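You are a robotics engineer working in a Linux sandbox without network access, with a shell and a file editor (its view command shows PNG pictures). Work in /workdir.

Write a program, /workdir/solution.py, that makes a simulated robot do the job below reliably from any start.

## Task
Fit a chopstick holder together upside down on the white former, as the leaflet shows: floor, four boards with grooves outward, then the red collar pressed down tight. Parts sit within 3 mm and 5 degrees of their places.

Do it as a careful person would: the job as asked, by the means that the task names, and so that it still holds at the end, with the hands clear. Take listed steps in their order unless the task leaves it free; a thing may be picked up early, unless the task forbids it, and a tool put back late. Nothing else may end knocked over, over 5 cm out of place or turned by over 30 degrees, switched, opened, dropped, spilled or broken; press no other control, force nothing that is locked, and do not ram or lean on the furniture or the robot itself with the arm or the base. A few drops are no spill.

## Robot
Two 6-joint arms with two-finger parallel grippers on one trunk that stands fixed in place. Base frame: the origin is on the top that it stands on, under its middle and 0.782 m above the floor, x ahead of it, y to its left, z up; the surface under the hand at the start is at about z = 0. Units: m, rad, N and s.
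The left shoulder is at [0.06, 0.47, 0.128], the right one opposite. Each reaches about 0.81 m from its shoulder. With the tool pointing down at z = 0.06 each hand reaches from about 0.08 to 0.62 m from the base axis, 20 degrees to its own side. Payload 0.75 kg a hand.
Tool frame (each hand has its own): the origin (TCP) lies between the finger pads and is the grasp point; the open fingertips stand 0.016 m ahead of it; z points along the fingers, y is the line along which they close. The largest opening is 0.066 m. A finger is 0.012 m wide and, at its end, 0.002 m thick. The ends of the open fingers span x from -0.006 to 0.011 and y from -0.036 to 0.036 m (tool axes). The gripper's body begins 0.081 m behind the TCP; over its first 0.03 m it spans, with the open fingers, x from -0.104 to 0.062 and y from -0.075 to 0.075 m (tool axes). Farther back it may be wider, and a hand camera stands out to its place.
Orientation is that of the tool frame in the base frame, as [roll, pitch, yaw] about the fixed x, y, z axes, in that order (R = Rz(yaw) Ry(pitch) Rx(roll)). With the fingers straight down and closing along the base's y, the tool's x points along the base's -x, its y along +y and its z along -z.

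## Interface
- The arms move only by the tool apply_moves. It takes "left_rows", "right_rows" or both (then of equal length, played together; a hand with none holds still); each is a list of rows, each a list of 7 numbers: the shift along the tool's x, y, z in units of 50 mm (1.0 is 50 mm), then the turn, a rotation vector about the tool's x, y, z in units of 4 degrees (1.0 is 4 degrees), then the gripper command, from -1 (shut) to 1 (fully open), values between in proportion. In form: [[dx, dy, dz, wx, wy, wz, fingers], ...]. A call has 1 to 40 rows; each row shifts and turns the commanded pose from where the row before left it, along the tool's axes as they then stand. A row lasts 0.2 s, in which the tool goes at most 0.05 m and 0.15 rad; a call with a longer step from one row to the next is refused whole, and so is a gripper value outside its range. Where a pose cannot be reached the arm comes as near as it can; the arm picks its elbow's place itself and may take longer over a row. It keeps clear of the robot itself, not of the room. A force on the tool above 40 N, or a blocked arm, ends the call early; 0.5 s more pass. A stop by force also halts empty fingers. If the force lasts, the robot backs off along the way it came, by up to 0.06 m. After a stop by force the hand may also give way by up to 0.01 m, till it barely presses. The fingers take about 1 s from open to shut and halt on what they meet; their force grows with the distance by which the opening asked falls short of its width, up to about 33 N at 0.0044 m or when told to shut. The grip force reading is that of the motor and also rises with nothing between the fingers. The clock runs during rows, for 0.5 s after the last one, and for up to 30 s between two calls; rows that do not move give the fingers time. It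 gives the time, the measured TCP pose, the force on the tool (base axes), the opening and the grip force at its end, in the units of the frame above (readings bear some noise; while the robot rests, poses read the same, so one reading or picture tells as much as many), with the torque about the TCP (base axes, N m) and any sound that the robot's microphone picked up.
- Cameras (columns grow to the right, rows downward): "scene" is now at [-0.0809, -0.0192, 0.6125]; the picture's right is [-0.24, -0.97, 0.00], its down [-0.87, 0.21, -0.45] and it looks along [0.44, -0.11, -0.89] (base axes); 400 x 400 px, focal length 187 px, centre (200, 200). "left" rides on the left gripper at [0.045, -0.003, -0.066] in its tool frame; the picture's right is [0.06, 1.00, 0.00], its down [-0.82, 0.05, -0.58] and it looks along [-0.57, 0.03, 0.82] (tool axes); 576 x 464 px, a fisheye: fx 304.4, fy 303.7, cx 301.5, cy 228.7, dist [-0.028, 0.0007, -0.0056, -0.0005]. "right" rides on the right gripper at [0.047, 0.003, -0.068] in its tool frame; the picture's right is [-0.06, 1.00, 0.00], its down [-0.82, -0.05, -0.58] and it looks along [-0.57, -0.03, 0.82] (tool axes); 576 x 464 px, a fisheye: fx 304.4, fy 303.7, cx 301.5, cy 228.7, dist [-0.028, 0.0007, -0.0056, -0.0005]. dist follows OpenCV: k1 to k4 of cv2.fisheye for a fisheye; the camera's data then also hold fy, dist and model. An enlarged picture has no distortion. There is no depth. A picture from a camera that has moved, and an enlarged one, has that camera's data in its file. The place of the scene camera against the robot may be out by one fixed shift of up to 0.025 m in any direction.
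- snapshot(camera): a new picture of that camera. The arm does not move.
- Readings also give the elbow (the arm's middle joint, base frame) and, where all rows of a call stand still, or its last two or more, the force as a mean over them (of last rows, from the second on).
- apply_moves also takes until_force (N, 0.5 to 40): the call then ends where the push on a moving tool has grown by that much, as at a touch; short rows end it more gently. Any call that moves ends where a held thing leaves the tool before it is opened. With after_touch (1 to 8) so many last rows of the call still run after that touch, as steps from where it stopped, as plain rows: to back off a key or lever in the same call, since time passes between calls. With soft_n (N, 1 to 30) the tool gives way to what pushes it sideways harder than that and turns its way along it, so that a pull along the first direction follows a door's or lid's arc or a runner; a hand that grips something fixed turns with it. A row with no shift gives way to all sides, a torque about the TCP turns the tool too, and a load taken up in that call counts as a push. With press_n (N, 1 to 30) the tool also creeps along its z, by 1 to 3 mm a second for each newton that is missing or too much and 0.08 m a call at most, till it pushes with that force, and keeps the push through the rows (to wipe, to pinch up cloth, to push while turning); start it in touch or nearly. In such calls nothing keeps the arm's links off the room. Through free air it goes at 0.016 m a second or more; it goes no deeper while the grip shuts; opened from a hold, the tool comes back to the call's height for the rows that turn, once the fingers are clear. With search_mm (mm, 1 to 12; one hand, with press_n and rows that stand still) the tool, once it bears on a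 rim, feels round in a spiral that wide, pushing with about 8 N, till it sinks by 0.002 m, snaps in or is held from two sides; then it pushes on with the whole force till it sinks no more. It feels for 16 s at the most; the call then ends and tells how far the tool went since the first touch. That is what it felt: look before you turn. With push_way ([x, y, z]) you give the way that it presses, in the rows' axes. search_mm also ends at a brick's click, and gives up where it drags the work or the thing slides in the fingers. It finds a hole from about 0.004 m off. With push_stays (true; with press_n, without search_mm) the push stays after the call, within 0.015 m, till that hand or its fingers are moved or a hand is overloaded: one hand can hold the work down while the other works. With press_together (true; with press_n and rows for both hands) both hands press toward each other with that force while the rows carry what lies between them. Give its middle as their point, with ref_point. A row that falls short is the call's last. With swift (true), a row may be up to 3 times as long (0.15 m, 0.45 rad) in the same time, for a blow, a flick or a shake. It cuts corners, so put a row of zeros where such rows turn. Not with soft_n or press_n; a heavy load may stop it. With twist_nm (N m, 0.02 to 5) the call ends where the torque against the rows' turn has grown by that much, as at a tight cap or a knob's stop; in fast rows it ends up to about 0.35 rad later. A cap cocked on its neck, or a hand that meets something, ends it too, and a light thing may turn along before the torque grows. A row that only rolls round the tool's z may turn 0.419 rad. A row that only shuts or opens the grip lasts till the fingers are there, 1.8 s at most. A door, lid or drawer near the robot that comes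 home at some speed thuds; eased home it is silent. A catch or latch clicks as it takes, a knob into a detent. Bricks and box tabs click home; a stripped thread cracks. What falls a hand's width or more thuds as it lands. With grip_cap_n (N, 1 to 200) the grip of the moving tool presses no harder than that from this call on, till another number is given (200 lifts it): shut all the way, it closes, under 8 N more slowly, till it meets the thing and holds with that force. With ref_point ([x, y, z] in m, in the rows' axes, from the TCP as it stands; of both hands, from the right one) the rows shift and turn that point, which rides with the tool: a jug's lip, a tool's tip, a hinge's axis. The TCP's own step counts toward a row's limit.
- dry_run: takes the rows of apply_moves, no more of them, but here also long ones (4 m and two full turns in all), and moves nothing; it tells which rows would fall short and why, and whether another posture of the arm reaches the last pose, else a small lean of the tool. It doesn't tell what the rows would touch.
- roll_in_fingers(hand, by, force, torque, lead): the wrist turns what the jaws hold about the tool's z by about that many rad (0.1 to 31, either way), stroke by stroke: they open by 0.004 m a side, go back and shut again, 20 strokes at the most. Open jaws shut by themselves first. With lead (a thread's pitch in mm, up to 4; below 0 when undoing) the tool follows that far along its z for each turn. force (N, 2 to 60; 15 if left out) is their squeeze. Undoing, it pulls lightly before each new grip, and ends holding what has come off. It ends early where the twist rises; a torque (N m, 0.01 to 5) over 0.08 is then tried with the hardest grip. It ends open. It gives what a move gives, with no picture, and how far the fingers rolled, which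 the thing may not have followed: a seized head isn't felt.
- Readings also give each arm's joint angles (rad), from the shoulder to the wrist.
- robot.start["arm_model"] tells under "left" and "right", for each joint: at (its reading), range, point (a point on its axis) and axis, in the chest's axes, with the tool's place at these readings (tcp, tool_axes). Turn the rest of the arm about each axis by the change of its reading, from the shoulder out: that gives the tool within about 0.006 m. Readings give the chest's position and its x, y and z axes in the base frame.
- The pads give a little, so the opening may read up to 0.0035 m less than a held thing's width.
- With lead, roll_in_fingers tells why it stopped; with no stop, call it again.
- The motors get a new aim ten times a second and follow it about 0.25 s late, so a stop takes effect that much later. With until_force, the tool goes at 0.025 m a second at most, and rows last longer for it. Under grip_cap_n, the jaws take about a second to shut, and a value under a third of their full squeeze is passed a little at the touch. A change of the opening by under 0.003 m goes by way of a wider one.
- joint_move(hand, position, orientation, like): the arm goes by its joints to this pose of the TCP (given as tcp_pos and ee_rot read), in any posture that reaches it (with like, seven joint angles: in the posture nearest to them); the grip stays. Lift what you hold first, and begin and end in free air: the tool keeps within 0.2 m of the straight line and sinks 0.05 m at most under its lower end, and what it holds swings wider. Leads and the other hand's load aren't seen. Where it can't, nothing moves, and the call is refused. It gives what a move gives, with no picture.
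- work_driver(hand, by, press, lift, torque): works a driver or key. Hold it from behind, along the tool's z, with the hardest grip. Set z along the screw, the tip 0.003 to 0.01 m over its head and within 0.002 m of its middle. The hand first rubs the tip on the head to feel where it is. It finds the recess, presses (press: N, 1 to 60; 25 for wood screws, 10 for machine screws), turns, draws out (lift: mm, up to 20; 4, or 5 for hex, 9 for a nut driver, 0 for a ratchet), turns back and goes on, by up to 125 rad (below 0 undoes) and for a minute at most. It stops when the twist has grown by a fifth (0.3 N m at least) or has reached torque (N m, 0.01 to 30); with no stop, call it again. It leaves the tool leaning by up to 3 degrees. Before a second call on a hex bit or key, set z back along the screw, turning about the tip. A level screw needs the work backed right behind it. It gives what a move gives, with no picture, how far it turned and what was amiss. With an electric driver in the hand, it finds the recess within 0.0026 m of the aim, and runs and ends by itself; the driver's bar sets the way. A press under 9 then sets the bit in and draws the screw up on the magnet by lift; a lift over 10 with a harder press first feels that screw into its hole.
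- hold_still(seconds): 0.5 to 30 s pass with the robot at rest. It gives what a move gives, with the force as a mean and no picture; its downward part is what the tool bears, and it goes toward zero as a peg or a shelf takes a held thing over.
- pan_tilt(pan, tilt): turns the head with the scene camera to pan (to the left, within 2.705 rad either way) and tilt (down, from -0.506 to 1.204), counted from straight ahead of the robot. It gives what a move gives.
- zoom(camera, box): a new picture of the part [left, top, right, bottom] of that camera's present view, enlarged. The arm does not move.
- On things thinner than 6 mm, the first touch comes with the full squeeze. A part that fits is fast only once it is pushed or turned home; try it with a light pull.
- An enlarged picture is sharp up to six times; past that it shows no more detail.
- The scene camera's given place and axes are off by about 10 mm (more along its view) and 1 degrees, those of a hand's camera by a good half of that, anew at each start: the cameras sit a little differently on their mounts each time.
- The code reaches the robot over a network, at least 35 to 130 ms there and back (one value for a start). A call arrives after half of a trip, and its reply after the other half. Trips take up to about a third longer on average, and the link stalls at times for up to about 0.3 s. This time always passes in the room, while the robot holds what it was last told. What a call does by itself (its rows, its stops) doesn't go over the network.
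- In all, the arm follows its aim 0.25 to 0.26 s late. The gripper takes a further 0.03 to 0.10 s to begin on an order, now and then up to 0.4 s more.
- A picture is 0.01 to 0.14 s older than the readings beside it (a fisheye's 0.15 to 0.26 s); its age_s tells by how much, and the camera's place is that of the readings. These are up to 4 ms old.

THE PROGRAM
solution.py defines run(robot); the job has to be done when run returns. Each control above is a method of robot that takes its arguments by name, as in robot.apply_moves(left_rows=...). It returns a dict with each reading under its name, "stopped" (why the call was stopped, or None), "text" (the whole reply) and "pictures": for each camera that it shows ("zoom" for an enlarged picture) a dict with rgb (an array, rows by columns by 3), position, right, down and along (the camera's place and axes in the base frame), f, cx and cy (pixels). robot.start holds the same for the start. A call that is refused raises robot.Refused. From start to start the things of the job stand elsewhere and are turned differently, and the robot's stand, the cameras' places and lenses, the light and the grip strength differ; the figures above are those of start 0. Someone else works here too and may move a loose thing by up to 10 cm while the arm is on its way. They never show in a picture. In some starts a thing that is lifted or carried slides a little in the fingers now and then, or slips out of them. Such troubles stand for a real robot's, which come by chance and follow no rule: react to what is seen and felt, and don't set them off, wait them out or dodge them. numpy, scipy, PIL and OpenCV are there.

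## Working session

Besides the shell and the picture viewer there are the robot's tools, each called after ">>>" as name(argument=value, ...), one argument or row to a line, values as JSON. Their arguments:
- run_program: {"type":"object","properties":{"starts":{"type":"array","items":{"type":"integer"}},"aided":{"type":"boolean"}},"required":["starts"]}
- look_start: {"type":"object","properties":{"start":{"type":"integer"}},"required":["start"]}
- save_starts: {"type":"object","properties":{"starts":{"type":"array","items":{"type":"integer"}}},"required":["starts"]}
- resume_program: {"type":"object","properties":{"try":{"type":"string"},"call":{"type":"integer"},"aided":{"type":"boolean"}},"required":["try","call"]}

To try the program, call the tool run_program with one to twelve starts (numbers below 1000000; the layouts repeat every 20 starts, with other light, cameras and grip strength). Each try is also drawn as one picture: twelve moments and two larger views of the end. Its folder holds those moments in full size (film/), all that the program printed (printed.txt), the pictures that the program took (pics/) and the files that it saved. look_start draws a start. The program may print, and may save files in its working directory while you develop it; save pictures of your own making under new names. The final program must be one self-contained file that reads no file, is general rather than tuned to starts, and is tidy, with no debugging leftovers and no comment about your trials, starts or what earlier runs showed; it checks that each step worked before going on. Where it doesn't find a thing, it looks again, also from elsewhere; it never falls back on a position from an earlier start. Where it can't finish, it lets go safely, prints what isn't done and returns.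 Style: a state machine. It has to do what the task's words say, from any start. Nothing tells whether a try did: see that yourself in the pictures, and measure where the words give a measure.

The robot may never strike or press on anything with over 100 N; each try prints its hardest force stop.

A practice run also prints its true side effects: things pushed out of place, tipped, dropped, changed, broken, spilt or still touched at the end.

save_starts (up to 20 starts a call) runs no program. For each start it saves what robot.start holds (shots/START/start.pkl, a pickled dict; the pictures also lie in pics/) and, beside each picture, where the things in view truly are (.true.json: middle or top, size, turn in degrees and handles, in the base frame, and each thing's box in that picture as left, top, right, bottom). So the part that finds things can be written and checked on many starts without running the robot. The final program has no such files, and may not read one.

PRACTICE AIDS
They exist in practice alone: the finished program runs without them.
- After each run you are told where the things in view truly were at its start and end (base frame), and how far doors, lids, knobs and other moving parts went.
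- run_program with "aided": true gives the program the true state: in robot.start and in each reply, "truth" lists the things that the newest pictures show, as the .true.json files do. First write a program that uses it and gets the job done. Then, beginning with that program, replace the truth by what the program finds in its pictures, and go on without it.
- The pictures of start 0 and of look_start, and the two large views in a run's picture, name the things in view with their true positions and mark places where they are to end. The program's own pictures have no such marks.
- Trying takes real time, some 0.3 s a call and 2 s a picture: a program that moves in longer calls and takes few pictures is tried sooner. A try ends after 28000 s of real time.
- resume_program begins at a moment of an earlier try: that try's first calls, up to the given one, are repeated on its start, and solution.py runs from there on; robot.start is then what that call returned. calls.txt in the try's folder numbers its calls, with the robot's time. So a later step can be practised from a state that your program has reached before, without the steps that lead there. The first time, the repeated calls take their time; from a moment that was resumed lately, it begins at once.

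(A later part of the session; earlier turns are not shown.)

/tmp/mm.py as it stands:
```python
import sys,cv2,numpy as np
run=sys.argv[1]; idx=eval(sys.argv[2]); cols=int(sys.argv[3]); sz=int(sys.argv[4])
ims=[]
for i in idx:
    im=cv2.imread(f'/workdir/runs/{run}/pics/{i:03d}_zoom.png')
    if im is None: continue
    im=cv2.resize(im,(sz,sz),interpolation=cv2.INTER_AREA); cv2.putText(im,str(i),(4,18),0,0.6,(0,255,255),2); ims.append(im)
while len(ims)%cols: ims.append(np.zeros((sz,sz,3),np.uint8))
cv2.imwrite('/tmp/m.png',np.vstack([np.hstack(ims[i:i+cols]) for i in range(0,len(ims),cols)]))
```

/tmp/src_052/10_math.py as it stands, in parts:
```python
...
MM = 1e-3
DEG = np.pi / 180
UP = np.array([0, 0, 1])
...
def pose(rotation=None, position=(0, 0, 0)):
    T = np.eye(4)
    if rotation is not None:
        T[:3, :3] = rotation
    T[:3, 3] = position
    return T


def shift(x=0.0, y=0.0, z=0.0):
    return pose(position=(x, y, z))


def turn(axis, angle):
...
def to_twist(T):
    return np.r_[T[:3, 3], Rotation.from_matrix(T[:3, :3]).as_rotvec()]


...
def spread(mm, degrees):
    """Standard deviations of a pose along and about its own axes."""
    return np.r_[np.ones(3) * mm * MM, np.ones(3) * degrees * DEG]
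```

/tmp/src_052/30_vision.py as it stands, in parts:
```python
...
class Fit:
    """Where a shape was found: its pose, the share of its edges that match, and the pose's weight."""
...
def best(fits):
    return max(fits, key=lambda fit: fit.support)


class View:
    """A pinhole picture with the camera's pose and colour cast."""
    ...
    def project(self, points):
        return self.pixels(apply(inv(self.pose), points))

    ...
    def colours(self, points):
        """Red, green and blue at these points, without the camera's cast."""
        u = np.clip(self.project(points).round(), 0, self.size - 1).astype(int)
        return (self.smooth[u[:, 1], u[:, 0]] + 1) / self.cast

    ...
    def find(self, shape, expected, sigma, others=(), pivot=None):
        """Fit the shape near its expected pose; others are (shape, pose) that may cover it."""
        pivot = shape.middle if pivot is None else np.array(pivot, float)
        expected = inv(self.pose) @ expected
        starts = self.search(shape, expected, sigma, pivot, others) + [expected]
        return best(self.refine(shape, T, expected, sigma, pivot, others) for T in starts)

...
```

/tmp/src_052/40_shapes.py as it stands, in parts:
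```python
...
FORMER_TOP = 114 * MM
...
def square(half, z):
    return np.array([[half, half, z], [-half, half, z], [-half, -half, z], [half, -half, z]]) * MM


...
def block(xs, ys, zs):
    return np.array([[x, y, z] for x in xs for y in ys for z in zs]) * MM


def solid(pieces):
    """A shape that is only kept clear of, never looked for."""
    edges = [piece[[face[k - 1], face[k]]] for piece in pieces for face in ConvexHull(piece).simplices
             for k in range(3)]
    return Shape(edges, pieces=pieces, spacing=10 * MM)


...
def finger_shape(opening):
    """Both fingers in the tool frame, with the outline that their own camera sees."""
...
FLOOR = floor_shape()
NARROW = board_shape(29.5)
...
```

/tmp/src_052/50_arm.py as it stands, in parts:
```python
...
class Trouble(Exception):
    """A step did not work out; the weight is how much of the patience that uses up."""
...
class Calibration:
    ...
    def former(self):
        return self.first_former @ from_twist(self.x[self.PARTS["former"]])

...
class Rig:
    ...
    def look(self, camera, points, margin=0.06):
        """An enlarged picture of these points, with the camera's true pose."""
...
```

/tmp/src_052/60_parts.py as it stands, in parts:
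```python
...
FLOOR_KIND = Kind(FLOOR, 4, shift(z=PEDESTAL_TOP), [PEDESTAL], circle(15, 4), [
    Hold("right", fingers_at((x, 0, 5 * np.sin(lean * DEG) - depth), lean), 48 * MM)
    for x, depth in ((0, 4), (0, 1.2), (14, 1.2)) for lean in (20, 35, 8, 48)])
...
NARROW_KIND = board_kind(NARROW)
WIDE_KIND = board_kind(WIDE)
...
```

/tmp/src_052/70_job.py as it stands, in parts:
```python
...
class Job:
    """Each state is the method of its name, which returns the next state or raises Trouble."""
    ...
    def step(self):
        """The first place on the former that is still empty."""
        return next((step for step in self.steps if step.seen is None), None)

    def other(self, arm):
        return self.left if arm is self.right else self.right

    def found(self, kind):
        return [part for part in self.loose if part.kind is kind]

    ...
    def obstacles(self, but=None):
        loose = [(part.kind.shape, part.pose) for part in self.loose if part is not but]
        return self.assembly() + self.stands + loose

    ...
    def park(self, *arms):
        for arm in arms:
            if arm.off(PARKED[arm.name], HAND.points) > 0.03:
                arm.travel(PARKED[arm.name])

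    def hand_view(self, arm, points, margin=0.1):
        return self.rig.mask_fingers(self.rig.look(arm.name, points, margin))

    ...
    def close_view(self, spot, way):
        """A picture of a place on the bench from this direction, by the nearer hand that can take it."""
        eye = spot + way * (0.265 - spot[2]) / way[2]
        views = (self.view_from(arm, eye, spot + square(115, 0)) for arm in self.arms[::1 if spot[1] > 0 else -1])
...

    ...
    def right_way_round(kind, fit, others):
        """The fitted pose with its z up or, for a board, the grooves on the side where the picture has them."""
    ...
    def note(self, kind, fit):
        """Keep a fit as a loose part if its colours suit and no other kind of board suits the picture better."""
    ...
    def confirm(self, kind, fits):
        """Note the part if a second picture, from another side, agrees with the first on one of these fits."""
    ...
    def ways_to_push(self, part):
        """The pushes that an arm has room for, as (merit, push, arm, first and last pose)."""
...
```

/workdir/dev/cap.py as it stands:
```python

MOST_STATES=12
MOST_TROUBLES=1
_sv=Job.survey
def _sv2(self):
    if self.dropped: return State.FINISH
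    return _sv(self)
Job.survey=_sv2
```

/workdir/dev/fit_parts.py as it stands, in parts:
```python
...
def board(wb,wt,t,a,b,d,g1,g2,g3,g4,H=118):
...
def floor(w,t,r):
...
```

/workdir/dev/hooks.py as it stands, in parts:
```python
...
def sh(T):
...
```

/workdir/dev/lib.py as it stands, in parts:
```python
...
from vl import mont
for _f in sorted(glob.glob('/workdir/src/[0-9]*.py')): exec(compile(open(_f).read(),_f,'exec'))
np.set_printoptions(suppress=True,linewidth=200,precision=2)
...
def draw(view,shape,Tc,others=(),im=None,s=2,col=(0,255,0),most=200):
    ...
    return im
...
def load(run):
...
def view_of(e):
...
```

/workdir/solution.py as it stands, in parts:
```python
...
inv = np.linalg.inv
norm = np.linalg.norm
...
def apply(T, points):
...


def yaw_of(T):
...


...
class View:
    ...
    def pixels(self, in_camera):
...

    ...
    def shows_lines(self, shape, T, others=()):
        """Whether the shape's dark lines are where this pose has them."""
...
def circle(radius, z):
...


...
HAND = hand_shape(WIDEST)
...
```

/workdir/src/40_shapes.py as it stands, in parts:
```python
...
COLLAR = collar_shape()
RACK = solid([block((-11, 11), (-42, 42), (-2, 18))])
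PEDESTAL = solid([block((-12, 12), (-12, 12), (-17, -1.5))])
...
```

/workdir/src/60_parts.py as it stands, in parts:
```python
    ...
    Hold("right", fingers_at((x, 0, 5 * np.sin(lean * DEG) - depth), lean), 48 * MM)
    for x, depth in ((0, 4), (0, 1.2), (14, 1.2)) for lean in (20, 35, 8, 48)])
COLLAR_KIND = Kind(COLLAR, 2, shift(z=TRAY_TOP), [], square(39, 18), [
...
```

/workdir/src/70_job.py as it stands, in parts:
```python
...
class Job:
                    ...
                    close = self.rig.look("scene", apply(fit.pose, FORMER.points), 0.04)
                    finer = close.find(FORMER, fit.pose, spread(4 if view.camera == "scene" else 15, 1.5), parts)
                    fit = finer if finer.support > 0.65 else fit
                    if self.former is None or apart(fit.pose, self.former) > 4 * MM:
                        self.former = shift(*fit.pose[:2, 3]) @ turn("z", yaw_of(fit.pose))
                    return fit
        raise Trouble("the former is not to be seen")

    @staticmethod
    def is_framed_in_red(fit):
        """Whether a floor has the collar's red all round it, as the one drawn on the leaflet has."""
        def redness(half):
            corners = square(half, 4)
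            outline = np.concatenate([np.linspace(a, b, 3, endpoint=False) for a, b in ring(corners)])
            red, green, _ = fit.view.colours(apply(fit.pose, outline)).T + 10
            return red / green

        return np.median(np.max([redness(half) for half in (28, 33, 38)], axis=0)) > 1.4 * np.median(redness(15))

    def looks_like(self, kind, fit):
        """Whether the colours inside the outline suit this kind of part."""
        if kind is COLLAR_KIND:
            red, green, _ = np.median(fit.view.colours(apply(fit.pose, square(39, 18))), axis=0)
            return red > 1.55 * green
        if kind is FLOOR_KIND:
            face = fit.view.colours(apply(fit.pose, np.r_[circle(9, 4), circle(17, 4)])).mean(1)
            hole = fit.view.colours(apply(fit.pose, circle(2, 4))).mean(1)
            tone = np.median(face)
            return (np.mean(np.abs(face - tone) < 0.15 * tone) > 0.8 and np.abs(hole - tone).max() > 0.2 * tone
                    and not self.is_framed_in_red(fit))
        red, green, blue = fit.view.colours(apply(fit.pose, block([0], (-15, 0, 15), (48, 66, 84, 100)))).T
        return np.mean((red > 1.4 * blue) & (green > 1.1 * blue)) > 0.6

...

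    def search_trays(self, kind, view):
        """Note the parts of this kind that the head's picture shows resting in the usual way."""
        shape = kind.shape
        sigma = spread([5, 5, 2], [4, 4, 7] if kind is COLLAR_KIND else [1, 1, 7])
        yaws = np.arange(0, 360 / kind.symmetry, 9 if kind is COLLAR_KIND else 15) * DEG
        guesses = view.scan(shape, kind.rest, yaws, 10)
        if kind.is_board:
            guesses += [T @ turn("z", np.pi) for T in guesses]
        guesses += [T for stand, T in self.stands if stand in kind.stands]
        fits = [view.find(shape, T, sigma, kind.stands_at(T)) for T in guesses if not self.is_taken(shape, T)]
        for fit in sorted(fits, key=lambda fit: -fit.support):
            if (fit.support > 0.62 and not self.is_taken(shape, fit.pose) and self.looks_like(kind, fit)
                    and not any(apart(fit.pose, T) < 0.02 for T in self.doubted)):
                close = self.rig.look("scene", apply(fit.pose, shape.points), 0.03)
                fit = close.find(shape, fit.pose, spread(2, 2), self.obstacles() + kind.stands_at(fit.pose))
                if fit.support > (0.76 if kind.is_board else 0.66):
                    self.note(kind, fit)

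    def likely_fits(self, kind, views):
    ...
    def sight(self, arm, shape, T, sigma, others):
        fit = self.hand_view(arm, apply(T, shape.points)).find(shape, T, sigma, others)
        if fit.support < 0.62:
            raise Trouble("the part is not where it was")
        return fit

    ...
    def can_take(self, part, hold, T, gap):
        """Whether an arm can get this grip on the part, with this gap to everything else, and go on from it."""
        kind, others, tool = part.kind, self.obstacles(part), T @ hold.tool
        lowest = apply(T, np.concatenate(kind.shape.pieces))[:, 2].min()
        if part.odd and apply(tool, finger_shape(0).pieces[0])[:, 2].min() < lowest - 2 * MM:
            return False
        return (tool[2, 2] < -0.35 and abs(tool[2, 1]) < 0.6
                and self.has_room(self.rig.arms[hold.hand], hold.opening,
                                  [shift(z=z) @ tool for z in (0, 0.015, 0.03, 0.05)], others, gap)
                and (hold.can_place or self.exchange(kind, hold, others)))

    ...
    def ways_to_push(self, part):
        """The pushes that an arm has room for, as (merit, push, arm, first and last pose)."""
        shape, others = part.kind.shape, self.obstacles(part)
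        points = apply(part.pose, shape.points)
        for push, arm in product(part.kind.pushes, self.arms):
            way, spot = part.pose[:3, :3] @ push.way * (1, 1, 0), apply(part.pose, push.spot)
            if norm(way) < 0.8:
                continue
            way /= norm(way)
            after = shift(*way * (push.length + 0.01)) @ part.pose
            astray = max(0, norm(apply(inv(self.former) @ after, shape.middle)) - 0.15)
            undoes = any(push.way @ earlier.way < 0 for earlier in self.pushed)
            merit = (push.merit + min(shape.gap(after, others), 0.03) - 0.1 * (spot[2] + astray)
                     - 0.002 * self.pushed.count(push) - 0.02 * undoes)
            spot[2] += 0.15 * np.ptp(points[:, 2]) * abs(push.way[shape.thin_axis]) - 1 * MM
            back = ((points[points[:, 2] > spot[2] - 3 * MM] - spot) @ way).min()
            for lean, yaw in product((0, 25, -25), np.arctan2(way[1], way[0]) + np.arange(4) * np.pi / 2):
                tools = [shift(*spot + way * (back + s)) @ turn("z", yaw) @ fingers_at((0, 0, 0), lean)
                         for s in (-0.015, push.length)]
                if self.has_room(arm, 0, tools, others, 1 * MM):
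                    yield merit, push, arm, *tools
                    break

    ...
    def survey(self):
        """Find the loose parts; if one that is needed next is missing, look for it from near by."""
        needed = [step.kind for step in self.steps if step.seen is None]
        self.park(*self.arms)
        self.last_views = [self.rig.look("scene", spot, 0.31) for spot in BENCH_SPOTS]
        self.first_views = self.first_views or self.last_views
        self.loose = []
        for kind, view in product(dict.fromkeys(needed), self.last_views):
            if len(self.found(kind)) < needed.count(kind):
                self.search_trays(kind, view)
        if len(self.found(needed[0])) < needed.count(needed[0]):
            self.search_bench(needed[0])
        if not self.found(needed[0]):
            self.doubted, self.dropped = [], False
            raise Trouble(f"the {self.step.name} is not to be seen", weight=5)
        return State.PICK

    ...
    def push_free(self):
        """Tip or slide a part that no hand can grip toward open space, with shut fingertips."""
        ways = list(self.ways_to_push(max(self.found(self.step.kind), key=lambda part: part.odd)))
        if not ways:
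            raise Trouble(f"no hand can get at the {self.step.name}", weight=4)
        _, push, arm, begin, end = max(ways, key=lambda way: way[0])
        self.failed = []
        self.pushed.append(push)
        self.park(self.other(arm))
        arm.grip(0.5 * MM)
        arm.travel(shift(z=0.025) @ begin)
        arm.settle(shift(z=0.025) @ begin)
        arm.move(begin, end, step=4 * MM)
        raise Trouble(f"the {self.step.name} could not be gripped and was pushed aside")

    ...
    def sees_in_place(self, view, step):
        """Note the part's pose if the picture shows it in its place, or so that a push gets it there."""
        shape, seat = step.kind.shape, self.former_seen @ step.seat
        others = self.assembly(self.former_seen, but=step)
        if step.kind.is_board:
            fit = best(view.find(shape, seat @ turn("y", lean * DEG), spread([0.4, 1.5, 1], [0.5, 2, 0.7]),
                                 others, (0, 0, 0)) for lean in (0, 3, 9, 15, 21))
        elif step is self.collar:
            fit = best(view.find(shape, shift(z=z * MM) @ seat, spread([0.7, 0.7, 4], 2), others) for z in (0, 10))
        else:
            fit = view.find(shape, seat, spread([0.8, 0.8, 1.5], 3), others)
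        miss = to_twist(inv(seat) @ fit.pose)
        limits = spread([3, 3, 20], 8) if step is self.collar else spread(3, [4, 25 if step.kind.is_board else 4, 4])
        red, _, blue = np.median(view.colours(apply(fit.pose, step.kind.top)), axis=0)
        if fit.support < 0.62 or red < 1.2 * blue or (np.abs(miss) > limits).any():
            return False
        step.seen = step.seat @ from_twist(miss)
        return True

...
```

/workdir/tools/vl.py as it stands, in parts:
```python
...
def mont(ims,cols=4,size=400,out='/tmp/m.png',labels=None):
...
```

View /tmp/m.png

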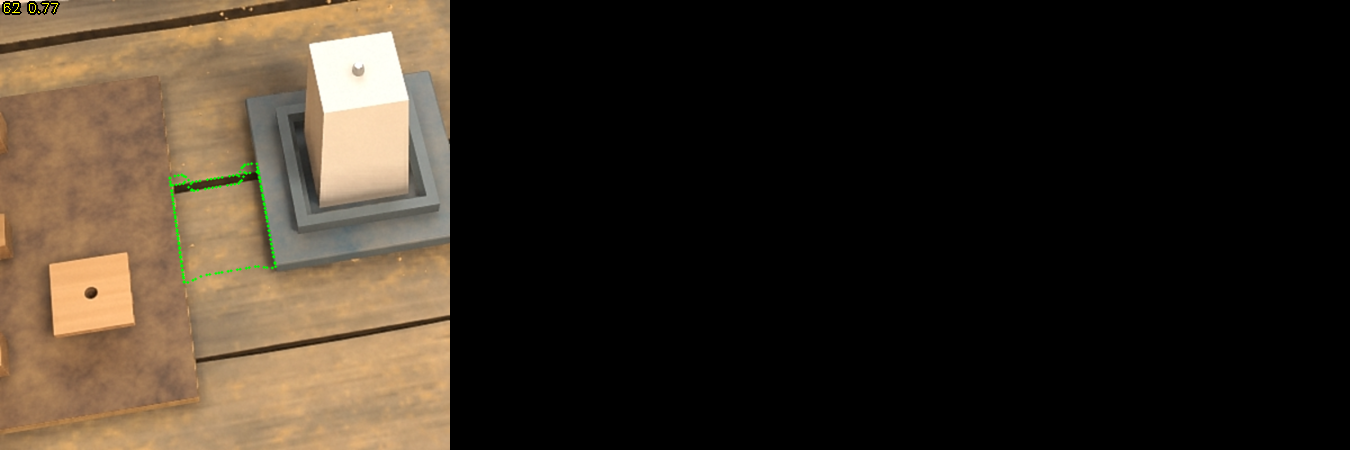

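```bash
cd /workdir
cat > dev/plain.py <<'E'
"""close survey fits of boards: support, grooves shown, true or ghost"""
import sys; sys.path.insert(0,'/workdir/dev')
from lib import *
rows=[]
for r in sorted(glob.glob('/workdir/runs/0[3-5]*')):
    if not glob.glob(r+'/views.pkl') or 'resume' in open(r+'/solution.py').read(): continue
    log=load(r)
    for n,e in enumerate(log):
        if e['tag']=='survey' and e['cam']=='scene' and 0<len(e['fits'])<5 and e['f']>1000:
            f=e['fits'][0]
            if f['shape'] not in('NARROW','WIDE') or f['support']<.72: continue
            S=globals()[f['shape']]; v=view_of(e); v.pose=f['pose']; T=f['pose']@f['in_camera']; oth=[(globals()[a],P) for a,P in f['others']]
            real=[t['name'] for t in e['truth'] if 'side board' in t['name'] and norm(t['centre']-apply(T,S.middle))<.02] if e['truth'] else None
            rows.append((r[-12:],n,f['shape'],round(f['support'],2),bool(v.shows_lines(S,T,oth)),real,np.round(T[:2,3],3),round(np.degrees(yaw_of(T)))))
print(len(rows),'with grooves',sum(r[4] for r in rows))
for r in rows:
    if not r[4] or r[5]==[]: print(*r)
E
python3 dev/plain.py | head -60
cat > dev/housing.py <<'E'
import sys; sys.path.insert(0,'/workdir/dev')
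from lib import *
ims=[];labs=[];rel=[];sup=[]
for r in sorted(glob.glob('/workdir/runs/033*')+glob.glob('/workdir/runs/053*')+glob.glob('/workdir/runs/031*')):
    log=load(r)
    for n,e in enumerate(log[:-1]):
        def sight(e): return e['tag']=='hand_over' and e['cam']=='right' and e['fits'] and [a for a,_ in e['fits'][0]['others']]==['fingers']
        if sight(e) and not sight(log[n+1]):
            f=e['fits'][0]; G=f['others'][0][1]; rel.append((inv(G)@f['pose'])[:3,3]*1e3); sup.append(f['support'])
            if len(ims)<12 and (f['support']<.75 or '053' in r):
                v=view_of(e); v.pose=f['pose']; im=v.rgb.copy(); P=HAND.pieces[-2]
                for a in P:
                    for b in P:
                        if (a!=b).sum()==1:
                            c=apply(inv(v.pose)@G,np.linspace(a,b,80)); c=c[c[:,2]>.003]
                            for q in v.pixels(c): cv2.circle(im,tuple(int(x) for x in np.clip(q,-9e3,9e3)),2,(0,255,0),-1)
                ims.append(im); labs.append('%s %d %.2f'%(r[-3:],n,f['support']))
rel=np.array(rel); print(len(rel),rel.mean(0),rel.std(0),rel.min(0),rel.max(0)); print(np.sort(sup).round(2))
mont(ims,4,350,labels=labs)
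E
python3 dev/housing.py
```

```text
632 with grooves 600
030_start201 26 WIDE 0.81 False ['wide side board'] [0.42 0.1 ] 1
030_start201 79 WIDE 0.81 False ['wide side board'] [0.42 0.1 ] 2
030_start201 105 WIDE 0.81 False ['wide side board'] [0.42 0.1 ] 2
030_start201 128 WIDE 0.81 False ['wide side board'] [0.42 0.1 ] 2
030_start201 150 WIDE 0.81 False ['wide side board'] [0.42 0.1 ] 2
030_start201 175 WIDE 0.81 False ['wide side board'] [0.42 0.1 ] 2
031_start312 19 NARROW 0.72 False None [0.3  0.17] 1
031_start317 30 WIDE 0.8 False None [0.46 0.11] 4
031_start317 74 WIDE 0.82 False None [0.46 0.11] 4
031_start319 27 WIDE 0.74 False None [0.47 0.04] 3
032_start207 35 WIDE 0.95 False ['wide side board'] [0.39 0.2 ] -5
032_start207 65 WIDE 0.95 False ['wide side board'] [0.39 0.2 ] -5
032_start207 99 WIDE 0.95 False ['wide side board'] [0.39 0.2 ] -5
032_start207 136 WIDE 0.94 False ['wide side board'] [0.39 0.2 ] -5
032_start207 172 WIDE 0.95 False ['wide side board'] [0.39 0.2 ] -5
032_start207 214 WIDE 0.95 False ['wide side board'] [0.39 0.2 ] -5
032_start217 35 WIDE 0.82 False ['wide side board'] [0.46 0.11] 4
032_start217 73 WIDE 0.84 False ['wide side board'] [0.46 0.11] 4
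032_start217 99 WIDE 0.83 False ['wide side board'] [0.46 0.11] 4
032_start217 135 WIDE 0.84 False ['wide side board'] [0.46 0.11] 4
033_start408 26 WIDE 0.95 False None [0.34 0.17] 0
033_start417 26 WIDE 0.84 False None [0.46 0.11] 4
042_start750 28 WIDE 0.89 False None [0.4 0.1] 1
042_start797 34 WIDE 0.82 False None [0.46 0.11] 4
048_start226 24 NARROW 0.94 False ['narrow side board'] [ 0.4  -0.25] -2
048_start226 113 NARROW 0.73 False ['wide side board'] [0.31 0.2 ] -1
048_start226 114 NARROW 0.73 False ['wide side board'] [0.39 0.2 ] -2
048_start237 28 WIDE 0.81 False ['wide side board'] [0.46 0.11] 4
048_start237 58 WIDE 0.82 False ['wide side board'] [0.46 0.11] 4
048_start237 88 WIDE 0.81 False ['wide side board'] [0.46 0.11] 4
048_start237 115 WIDE 0.81 False ['wide side board'] [0.46 0.11] 4
048_start237 142 WIDE 0.81 False ['wide side board'] [0.46 0.11] 4
76 [ 75.99  -2.79 -85.51] [ 6.95  3.07 13.39] [  65.57   -9.62 -100.35] [121.81   4.52  11.29]
[0.56 0.77 0.78 0.8  0.81 0.81 0.82 0.83 0.83 0.84 0.84 0.84 0.85 0.85 0.85 0.85 0.86 0.86 0.86 0.86 0.87 0.87 0.87 0.88 0.88 0.88 0.88 0.89 0.89 0.89 0.89 0.89 0.89 0.89 0.89 0.89 0.89 0.9  0.9
 0.9  0.9  0.9  0.9  0.9  0.9  0.9  0.9  0.9  0.9  0.91 0.91 0.91 0.91 0.91 0.91 0.91 0.91 0.91 0.91 0.91 0.91 0.91 0.91 0.92 0.92 0.92 0.92 0.92 0.93 0.93 0.93 0.93 0.93 0.93 0.93 0.93]
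```

View /tmp/m.png

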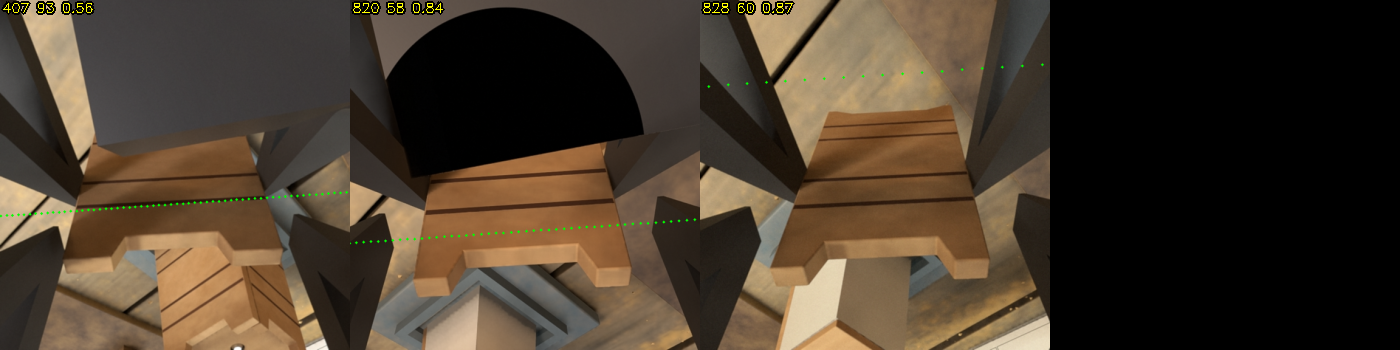

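```bash
cd /workdir && sed -n '/^def board_kind/,/^FLOOR_KIND/p' src/60_parts.py; cat > dev/housing2.py <<'E'
import sys; sys.path.insert(0,'/workdir/dev')
from lib import *
def sight(e): return e['tag']=='hand_over' and e['cam']=='right' and e['fits'] and [a for a,_ in e['fits'][0]['others']]==['fingers']
def wire(v,im,P,G,col):
    for a in P:
        for b in P:
            if (a!=b).sum()==1:
                c=apply(inv(v.pose)@G,np.linspace(a,b,80)); c=c[c[:,2]>.003]
                for q in v.pixels(c): cv2.circle(im,tuple(int(x) for x in np.clip(q,-9e3,9e3)),1,col,-1)
if __name__=='__main__':
  ims=[];labs=[];rows=[]
  for r in sorted(glob.glob('/workdir/runs/053*')+glob.glob('/workdir/runs/033*'))[::-1]:
    log=load(r)
    for n,e in enumerate(log[:-1]):
        if sight(e) and not sight(log[n+1]):
            f=e['fits'][0]; G=f['others'][0][1]; a,b=log[n-1]['state'],e['state']
            rows.append(np.r_[(inv(G)@f['pose'])[:3,3]*1e3,(np.array(b['left_tcp_pos'])-a['left_tcp_pos'])*1e3,np.array(b['left_ft_force'])-a['left_ft_force'],to_twist(inv(f['expected'])@f['pose']@f['in_camera'])[:3]*1e3])
        if sight(e) and len(ims)<8 and sight(log[n+1]) and r[-3:] in('820','407'):
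            f=e['fits'][0]; G=f['others'][0][1]; v=view_of(e); v.pose=f['pose']; im=np.clip(v.rgb*1.6,0,255).astype(np.uint8); wire(v,im,HAND.pieces[-2],G,(0,255,0))
            ims.append(im); labs.append('%s %d'%(r[-3:],n))
  rows=np.array(rows); print(rows[np.argsort(rows[:,0])][np.r_[0:10,-5:0]].round(1)); mont(ims,4,350,labels=labs)
E
python3 dev/housing2.py
```

```text
def board_kind(shape):
    def holds(hand, x, z, lean, side):
        width = 2 * (shape.points[:, 1].max() - TAPER * z * MM)
        return [Hold(hand, turn("z", np.pi * behind) @ fingers_at((x, 0, z), lean, side), width,
                     lean < 10 and not behind, behind) for behind in (False, True)]

    def from_a_face(hand, z):
        leans = [(62, -1), (80, -1), (45, -1), (62, 1), (90, 1), (100, -1), (45, 1), (110, 1), (120, -1)]
        return [hold for lean, side in leans
                for hold in holds(hand, 5 * abs(np.cos(lean * DEG)) - 2.9, z, lean, side)]

    tops, tops_from_behind = zip(*(holds("right", x, z, lean, 1)
                                   for x, z, lean in ((3, 96, 6), (2, 101, 5), (1.5, 106, 4), (1, 110, 4))))
    return Kind(shape, 1, shift(z=TRAY_TOP), [RACK], block([0], (-9, -3, 3, 9), [109]),
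                [*tops, *holds("left", -5, 73, 62, -1), *from_a_face("left", 75), *holds("left", -1, 71, 58, -1),
                 *tops_from_behind, *from_a_face("right", 96), *from_a_face("right", 108)])


@cache
def holds_beside(kind, held):
    """The other hand's holds that leave room for this one."""
    return [hold for hold in kind.holds
            if hold.hand != held.hand and HAND.gap(held.tool, [(HAND, hold.tool)]) > 3 * MM]


FLOOR_KIND = Kind(FLOOR, 4, shift(z=PEDESTAL_TOP), [PEDESTAL], circle(15, 4), [
[[ 65.6  -5.7 -78.5  -0.1   0.1   0.1   0.1   0.7   0.6  -0.2  -0.2   0.5]
 [ 69.1  -6.  -79.8   0.1   0.3   0.2  -0.2   0.5  -1.4   0.   -0.3   0.4]
 [ 69.9  -4.9 -78.4  -0.1   0.1   0.2  -0.3  -0.2  -1.1  -0.1  -0.1   0.4]
 [ 70.9  -5.8 -79.3   0.1  -0.3   0.   -0.2  -1.5   0.8  -0.   -0.2   0.8]
 [ 71.3  -1.9 -74.9   0.1  -0.1  -0.2   0.8  -0.7   1.3  -0.2  -0.   -0. ]
 [ 72.2  -3.3 -82.6   0.1  -0.2   0.1   0.5   0.1   0.   -0.3  -0.    0.2]
 [ 72.4  -4.8 -78.3   0.1  -0.3   0.2   1.2   1.1  -0.8  -0.2   0.1   0.3]
 [ 72.7   0.3 -77.7   0.   -0.2  -0.1   0.2  -0.5   0.1  -0.6   0.2   0.3]
 [ 73.    0.  -76.3  -0.2  -0.4  -0.3   0.8  -0.3  -0.2  -0.8   1.2   0. ]
 [ 73.1   0.4 -72.6   0.4  -0.5  -0.2   0.4   0.1  -0.3  -0.4   0.2   0.9]
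 [ 80.5   2.  -95.    0.    0.    0.4   1.9  -0.1   0.2  -0.2  -0.2   0.7]
 [ 82.1  -1.1 -87.2  -0.3  -0.4   0.    0.3  -1.4  -0.5  -0.    0.6  -0.1]
 [ 82.9  -0.4 -83.1   0.    0.    0.2   0.8  -1.2  -0.3   0.3   0.3   0.8]
 [ 84.9  -1.7 -77.9  -0.1   0.1   0.2  -0.4   0.2   0.7   0.4  -0.4   0.5]
 [121.8   4.5  11.3   0.    0.2   0.5  -0.1  -0.6  -0.3  -0.3   0.1   0.9]]
```

View /tmp/m.png

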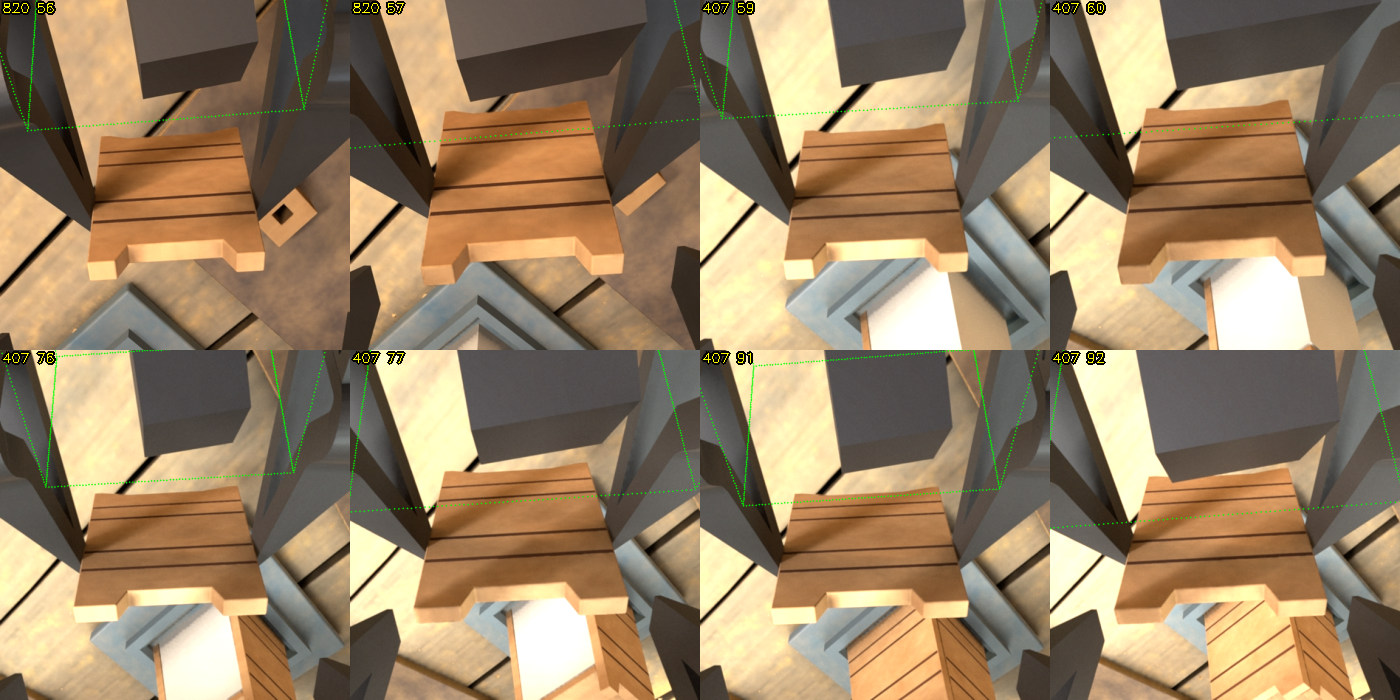

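```bash
cd /workdir && cat > dev/housing3.py <<'E'
from housing2 import *
from scipy.optimize import least_squares
# clicked corners (350 px tiles): front-bottom-left, front-top-left, front-top-right, front-bottom-right
C={('053_start820',56):[(143,98),(140,65),(257,42),(240,80)],('053_start820',57):[(119,101),(107,62),(295,22),(262,71)],
   ('033_start407',59):[(142,87),(136,51),(267,26),(248,67)],('033_start407',76):[(145,107),(141,78),(251,57),(236,91)],
   ('033_start407',77):[(128,113),(117,78),(289,46),(259,88)],('033_start407',91):[(143,123),(139,96),(252,74),(236,106)],
   ('033_start407',92):[(119,133),(107,103),(288,70),(256,108)]}
D=[]
for (r,n),px in C.items():
    e=load(r)[n]; f=e['fits'][0]; v=view_of(e); v.pose=f['pose']; D.append((v,f['others'][0][1],np.array(px)*576/350,e['mounts']['left'],e['x']))
def corners(p): return np.array([[-p[0],p[1],p[3]],[-p[0],-p[2],p[3]],[p[0],-p[2],p[3]],[p[0],p[1],p[3]]])*1e-3
for sgn in (1,-1):
    def res(p): return np.concatenate([(v.project(apply(shift(*p[4+3*(k>1):7+3*(k>1)]*1e-3)@G@M,corners(p)*(sgn,1,1)))-u).ravel() for k,(v,G,u,M,x) in enumerate(D)]+[p[4:]*2])
    s=least_squares(res,[10,10,10,-5,0,0,0,0,0,0]); print(sgn,s.x.round(1),np.sqrt(np.mean(s.fun**2)))
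print(sh(D[0][3]))
E
cd dev && python3 housing3.py; cd ..; grep -n "    def mount" -A6 src/*.py; grep -n "    def hides" -A18 src/*.py | cut -d- -f3-; grep -n "    def gap" -A16 src/*.py | cut -d- -f3-
```

```text
1 [ -8.   -6.5   2.6 -15.2   1.5  -0.3  -2.2   0.7   0.3  -1.7] 13.13921537498307
-1 [  8.   -6.5   2.6 -15.2   1.5  -0.3  -2.2   0.7   0.3  -1.7] 13.139215375224074
  46.80   -3.39  -68.83  -28.09  -26.44   83.54
src/50_arm.py:89:    def mount(self, camera):
src/50_arm.py-90-        return self.mounts[camera] @ from_twist(self.x[self.PARTS[camera]][-6:])
src/50_arm.py-91-
src/50_arm.py-92-    def camera(self, camera, q):
src/50_arm.py-93-        return self.mount(camera) if camera == "scene" else self.tool(camera, q) @ self.mount(camera)
src/50_arm.py-94-
src/50_arm.py-95-    @property

        """Which of the points (in this shape's frame) the shape covers, seen from the eye."""
        hidden = np.zeros(len(points), bool)
        for planes in self.planes:
            a = points @ planes[:, :3].T + planes[:, 3] - margin
            b = planes[:, :3] @ eye + planes[:, 3] - margin
            t = a / np.where(a == b, 1e-12, a - b)
            enter = np.where((a > 0) & (b <= 0), t, 0).max(1)
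            leave = np.where((a <= 0) & (b > 0), t, 1).min(1)
            hidden |= ~((a > 0) & (b > 0)).any(1) & (enter < leave)
        return hidden

    def distance(self, points):
        """About how near the nearest of the points (in this shape's frame) comes; below 0 inside."""
        return min((planes[:, :3] @ points.T + planes[:, 3:]).max(0).min() for planes in self.planes)

    def gap(self, T, others):
        """The room between this shape, at this pose, and the nearest of the (shape, pose) pairs."""
        return min(min(self.distance(apply(inv(T) @ P, other.points)),
src/30_vision.py:45:    def gap(self, T, others):
        """The room between this shape, at this pose, and the nearest of the (shape, pose) pairs."""
        return min(min(self.distance(apply(inv(T) @ P, other.points)),
                       other.distance(apply(inv(P) @ T, self.points))) for other, P in others)


class Fit:
    """Where a shape was found: its pose, the share of its edges that match, and the pose's weight."""

    def __init__(self, view, in_camera, support, information, shown):
        self.view, self.in_camera = view, in_camera
        self.support, self.information, self.shown = support, information, shown

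    @property
    def pose(self):
        return self.view.pose @ self.in_camera
```

```bash
cd /workdir && cat >> dev/housing3.py <<'E'
for name,DD in (('820',D[:2]),('407',D[2:])):
    def res(p): return np.concatenate([(v.project(apply(G,p.reshape(4,3)*1e-3))-u).ravel() for v,G,u,M,x in DD])
    s=least_squares(res,np.tile([50,0,-80.],4)); P=s.x.reshape(4,3); print(name,np.sqrt(np.mean(s.fun**2)).round(1)); print(np.c_[P,apply(inv(DD[0][3]),P*1e-3)*1e3].round(1))
E
cd dev && python3 housing3.py | tail -10
```

```text
820 1.7
[[ 56.4   3.1 -71.4   7.1  -6.   -7.4]
 [ 62.7   2.7 -81.5   7.   -5.4 -19.3]
 [ 64.7 -11.9 -84.9  -7.4  -5.8 -23.7]
 [ 56.2 -11.8 -73.3  -7.8  -5.5  -9.3]]
407 6.4
[[ 58.9   4.3 -74.2   7.1  -5.9 -10.7]
 [ 64.7   4.1 -83.7   7.2  -5.1 -21.8]
 [ 57.9 -12.5 -80.3  -9.7  -2.4 -15.6]
 [ 53.5 -11.4 -71.4  -8.9  -3.8  -5.9]]
```

```bash
cd /workdir
python3 - <<'E'
import glob
def rep(old,new):
    hits=[f for f in glob.glob('/workdir/src/[0-9]*.py') if old in open(f).read()]
    assert len(hits)==1,(old,hits)
    s=open(hits[0]).read(); assert s.count(old)==1
    open(hits[0],'w').write(s.replace(old,new))
rep('''RACK = solid(''','''BOARD_LOWER_HALF = solid([block((-10, 10), (-45, 45), (-10, 48))])
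RACK = solid(''')
rep('''        fit = self.hand_view(arm, apply(T, shape.points)).find(shape, T, sigma, others)
        if fit.support < 0.62:
''','''        """Fit a part that is to be gripped; in a hand-over the other hand's camera may hide half of it."""
        view = self.hand_view(arm, apply(T, shape.points))
        fit = view.find(shape, T, sigma, others)
        if fit.support < 0.72 and self.other(arm).load:
            fit = best([fit, view.find(shape, T, sigma, others + [(BOARD_LOWER_HALF, T)])])
        if fit.support < 0.62:
''')
E
cat > /tmp/h820.py <<'E'
import sys; sys.path.insert(0,'/workdir/dev')
from housing2 import *
ims=[];labs=[];d=[]
for r in sorted(glob.glob('/workdir/runs/053*')+glob.glob('/workdir/runs/033*')):
    log=load(r)
    for n,e in enumerate(log[:-1]):
        if sight(e) and not sight(log[n+1]):
            f=e['fits'][0]; v=view_of(e); v.pose=f['pose']; v.masked=np.unpackbits(f['mask'])[:v.masked.size].reshape(v.masked.shape)
            S=globals()[f['shape']]; oth=[(finger_shape(e['state']['left_opening']),f['others'][0][1])]
            h=v.find(S,f['expected'],f['sigma'],oth+[(BOARD_LOWER_HALF,f['expected'])])
            d.append((f['support'],h.support,norm(apply(h.in_camera,(0,0,.096))-apply(f['in_camera'],(0,0,.096)))*1e3))
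            if f['support']<.72: ims.append(draw(v,S,h.in_camera,oth+[(BOARD_LOWER_HALF,h.pose)])); labs.append('%.2f>%.2f'%d[-1][:2])
d=np.array(d); print(np.percentile(d,[0,10,50,90,100],axis=0))
e=load('053_start820')[58]; f=e['fits'][0]
for i in (199,223,246,267,291,357,380):
    m=json.load(open(f'/workdir/runs/052_start820/pics/{i:03d}_zoom.json'))
    v=View(dict(rgb=np.array(Image.open(f'/workdir/runs/052_start820/pics/{i:03d}_zoom.png').convert('RGB')),f=m['f'],cx=m['cx'],cy=m['cy']),f['pose'],'right')
    oth=[(finger_shape(e['state']['left_opening']),f['others'][0][1])]
    a=v.find(NARROW,f['expected'],f['sigma'],oth); h=v.find(NARROW,f['expected'],f['sigma'],oth+[(BOARD_LOWER_HALF,f['expected'])])
    ims.append(draw(v,NARROW,h.in_camera,oth+[(BOARD_LOWER_HALF,h.pose)])); labs.append('%d %.2f>%.2f'%(i,a.support,h.support))
mont(ims,4,350,labels=labs); print(labs)
E
python3 /tmp/h820.py
python3 - <<'E'
s=open('/workdir/dev/plain.py').read()
s=s.replace("bool(v.shows_lines(S,T,oth))","bool(apply(inv(Job.right_way_round(NARROW_KIND if S is NARROW else WIDE_KIND,Fit(v,f['in_camera'],0,0,0),oth)),v.pose[:3,3])[0]>0)")
open('/workdir/dev/plain.py','w').write(s)
E
python3 dev/plain.py | head -30
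```

```text
[[0.56 0.75 0.  ]
 [0.81 0.8  0.01]
 [0.9  0.86 0.03]
 [0.93 0.9  0.12]
 [0.93 0.91 0.15]]
['0.56>0.84', '199 0.57>0.85', '223 0.53>0.84', '246 0.53>0.85', '267 0.54>0.84', '291 0.54>0.85', '357 0.55>0.85', '380 0.54>0.84']
632 with grooves 632
```

View /tmp/m.png

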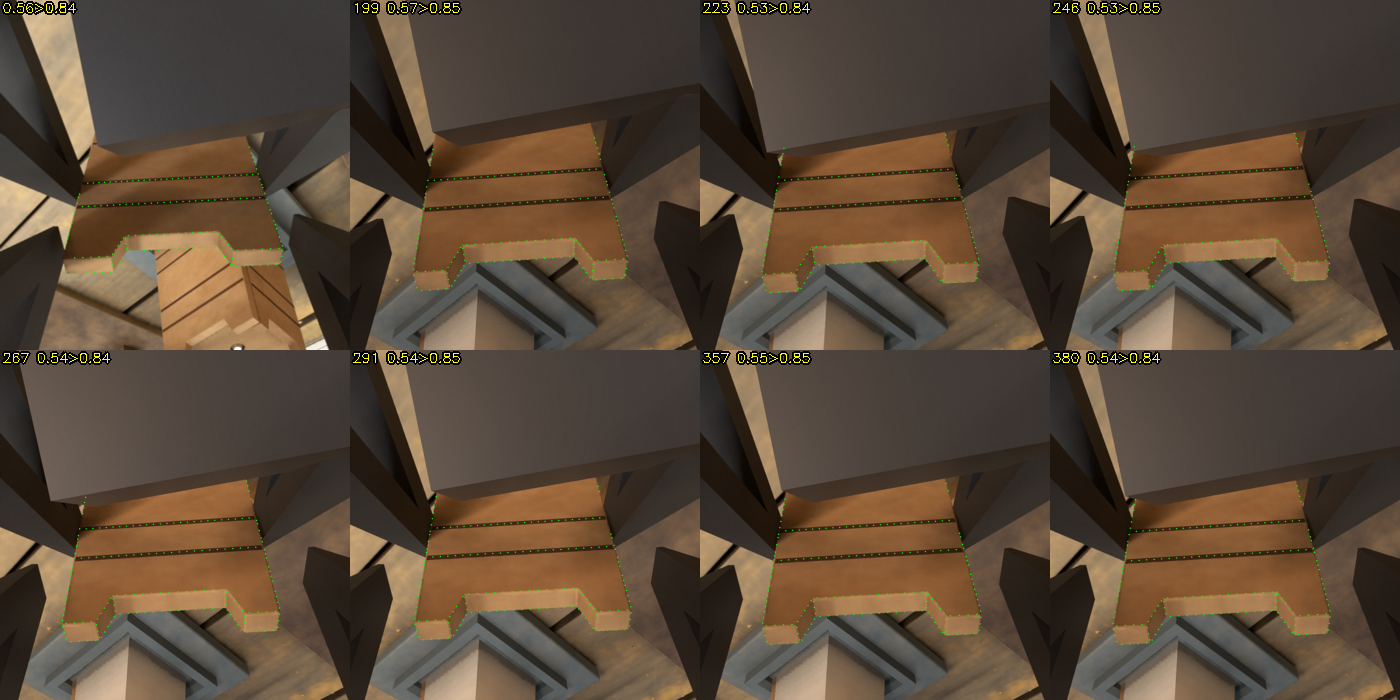

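```bash
cd /workdir && python3 - <<'E'
import glob
def rep(old,new):
    hits=[f for f in glob.glob('/workdir/src/[0-9]*.py') if old in open(f).read()]
    assert len(hits)==1,(old,hits)
    s=open(hits[0]).read(); assert s.count(old)==1
    open(hits[0],'w').write(s.replace(old,new))
rep('''                if fit.support > (0.76 if kind.is_board else 0.66):
                    self.note(kind, fit)
''','''                if fit.support > self.support_needed(kind, fit):
                    self.note(kind, fit)

    def search_former_top(self):
        """Note the floor if it has missed the pin and lies tilted on it."""
        seat = self.former @ self.floor.seat
        view = self.rig.look("scene", apply(seat, square(45, 0)), 0.03)
        guesses = [seat @ turn("z", way) @ shift(7 * MM, 0, 4 * MM) @ turn("y", 13 * DEG) @ turn("z", -way)
                   for way in np.arange(0, 360, 45) * DEG]
        fit = best(view.find(FLOOR, T, spread([4, 4, 1], [4, 4, 10])) for T in guesses)
        if fit.support > 0.62 and self.is_coloured(FLOOR_KIND, fit):
            self.confirm(FLOOR_KIND, [fit])
            self.park(*self.arms)
''')
rep('''    def search_trays(self, kind, view):
''','''    def support_needed(self, kind, fit):
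        """How well a single picture has to match; a board's bare outline, without grooves, is easily mistaken."""
        if not kind.is_board:
            return 0.66
        T = self.right_way_round(kind, fit, self.obstacles())
        return 0.76 if apply(inv(T), fit.view.pose[:3, 3])[0] > 0 else 0.86

    def search_trays(self, kind, view):
''')
rep('''    def looks_like(self, kind, fit):
''','''    @staticmethod
    def is_coloured(kind, fit):
        """Whether the part's top is wooden or red, unlike the bare former."""
        red, _, blue = np.median(fit.view.colours(apply(fit.pose, kind.top)), axis=0)
        return red > 1.2 * blue

    def looks_like(self, kind, fit):
''')
rep('''        red, _, blue = np.median(view.colours(apply(fit.pose, step.kind.top)), axis=0)
        if fit.support < 0.62 or red < 1.2 * blue or (np.abs(miss) > limits).any():
''','''        if fit.support < 0.62 or not self.is_coloured(step.kind, fit) or (np.abs(miss) > limits).any():
''')
rep('''        self.loose = []
        for kind, view in product(''','''        self.loose = []
        if FLOOR_KIND in needed:
            self.search_former_top()
        for kind, view in product(''')
rep('''        if part.odd and apply(tool, finger_shape(0).pieces[0])[:, 2].min() < lowest - 2 * MM:
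''','''        ground = FORMER_TOP + 0.5 * MM if lowest > FORMER_TOP - 15 * MM else lowest - 2 * MM
        if part.odd and apply(tool, finger_shape(0).pieces[0])[:, 2].min() < ground:
''')
rep('''((0, 4), (0, 1.2), (14, 1.2))''','''((0, 4), (0, 1.2), (14, 1.2), (0, -1))''')
rep('''        ways = list(self.ways_to_push(max(self.found(self.step.kind), key=lambda part: part.odd)))
        if not ways:
''','''        part = max(self.found(self.step.kind), key=lambda part: part.odd)
        if not part.odd:
            view = self.close_view(apply(part.pose, part.kind.shape.middle), UP)
            if not view or view.find(part.kind.shape, part.pose, spread(7, 4), self.obstacles(part)).support < 0.62:
                self.doubted.append(part.pose)
                raise Trouble("the part is not where it was")
        ways = list(self.ways_to_push(part))
        if not ways:
''')
rep('''            if norm(way) < 0.8:
                continue
''','''            if norm(way) < 0.8 or points[:, 2].min() > FORMER_TOP - 15 * MM:
                continue
''')
E
grep -n "^class Loose" -B1 -A8 src/*.py | cut -d- -f3-; grep -n "^FORMER_TOP" src/*.py; python3 /tmp/mm.py 052_start828 "[218,219,220,250]" 4 220
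```

```text
@dataclass(eq=False)
src/60_parts.py:65:class Loose:
    """A part that is not in its place yet."""
    kind: Kind
    pose: np.ndarray
    odd: bool


@dataclass(eq=False)
class Load:
src/40_shapes.py:8:FORMER_TOP = 114 * MM
```

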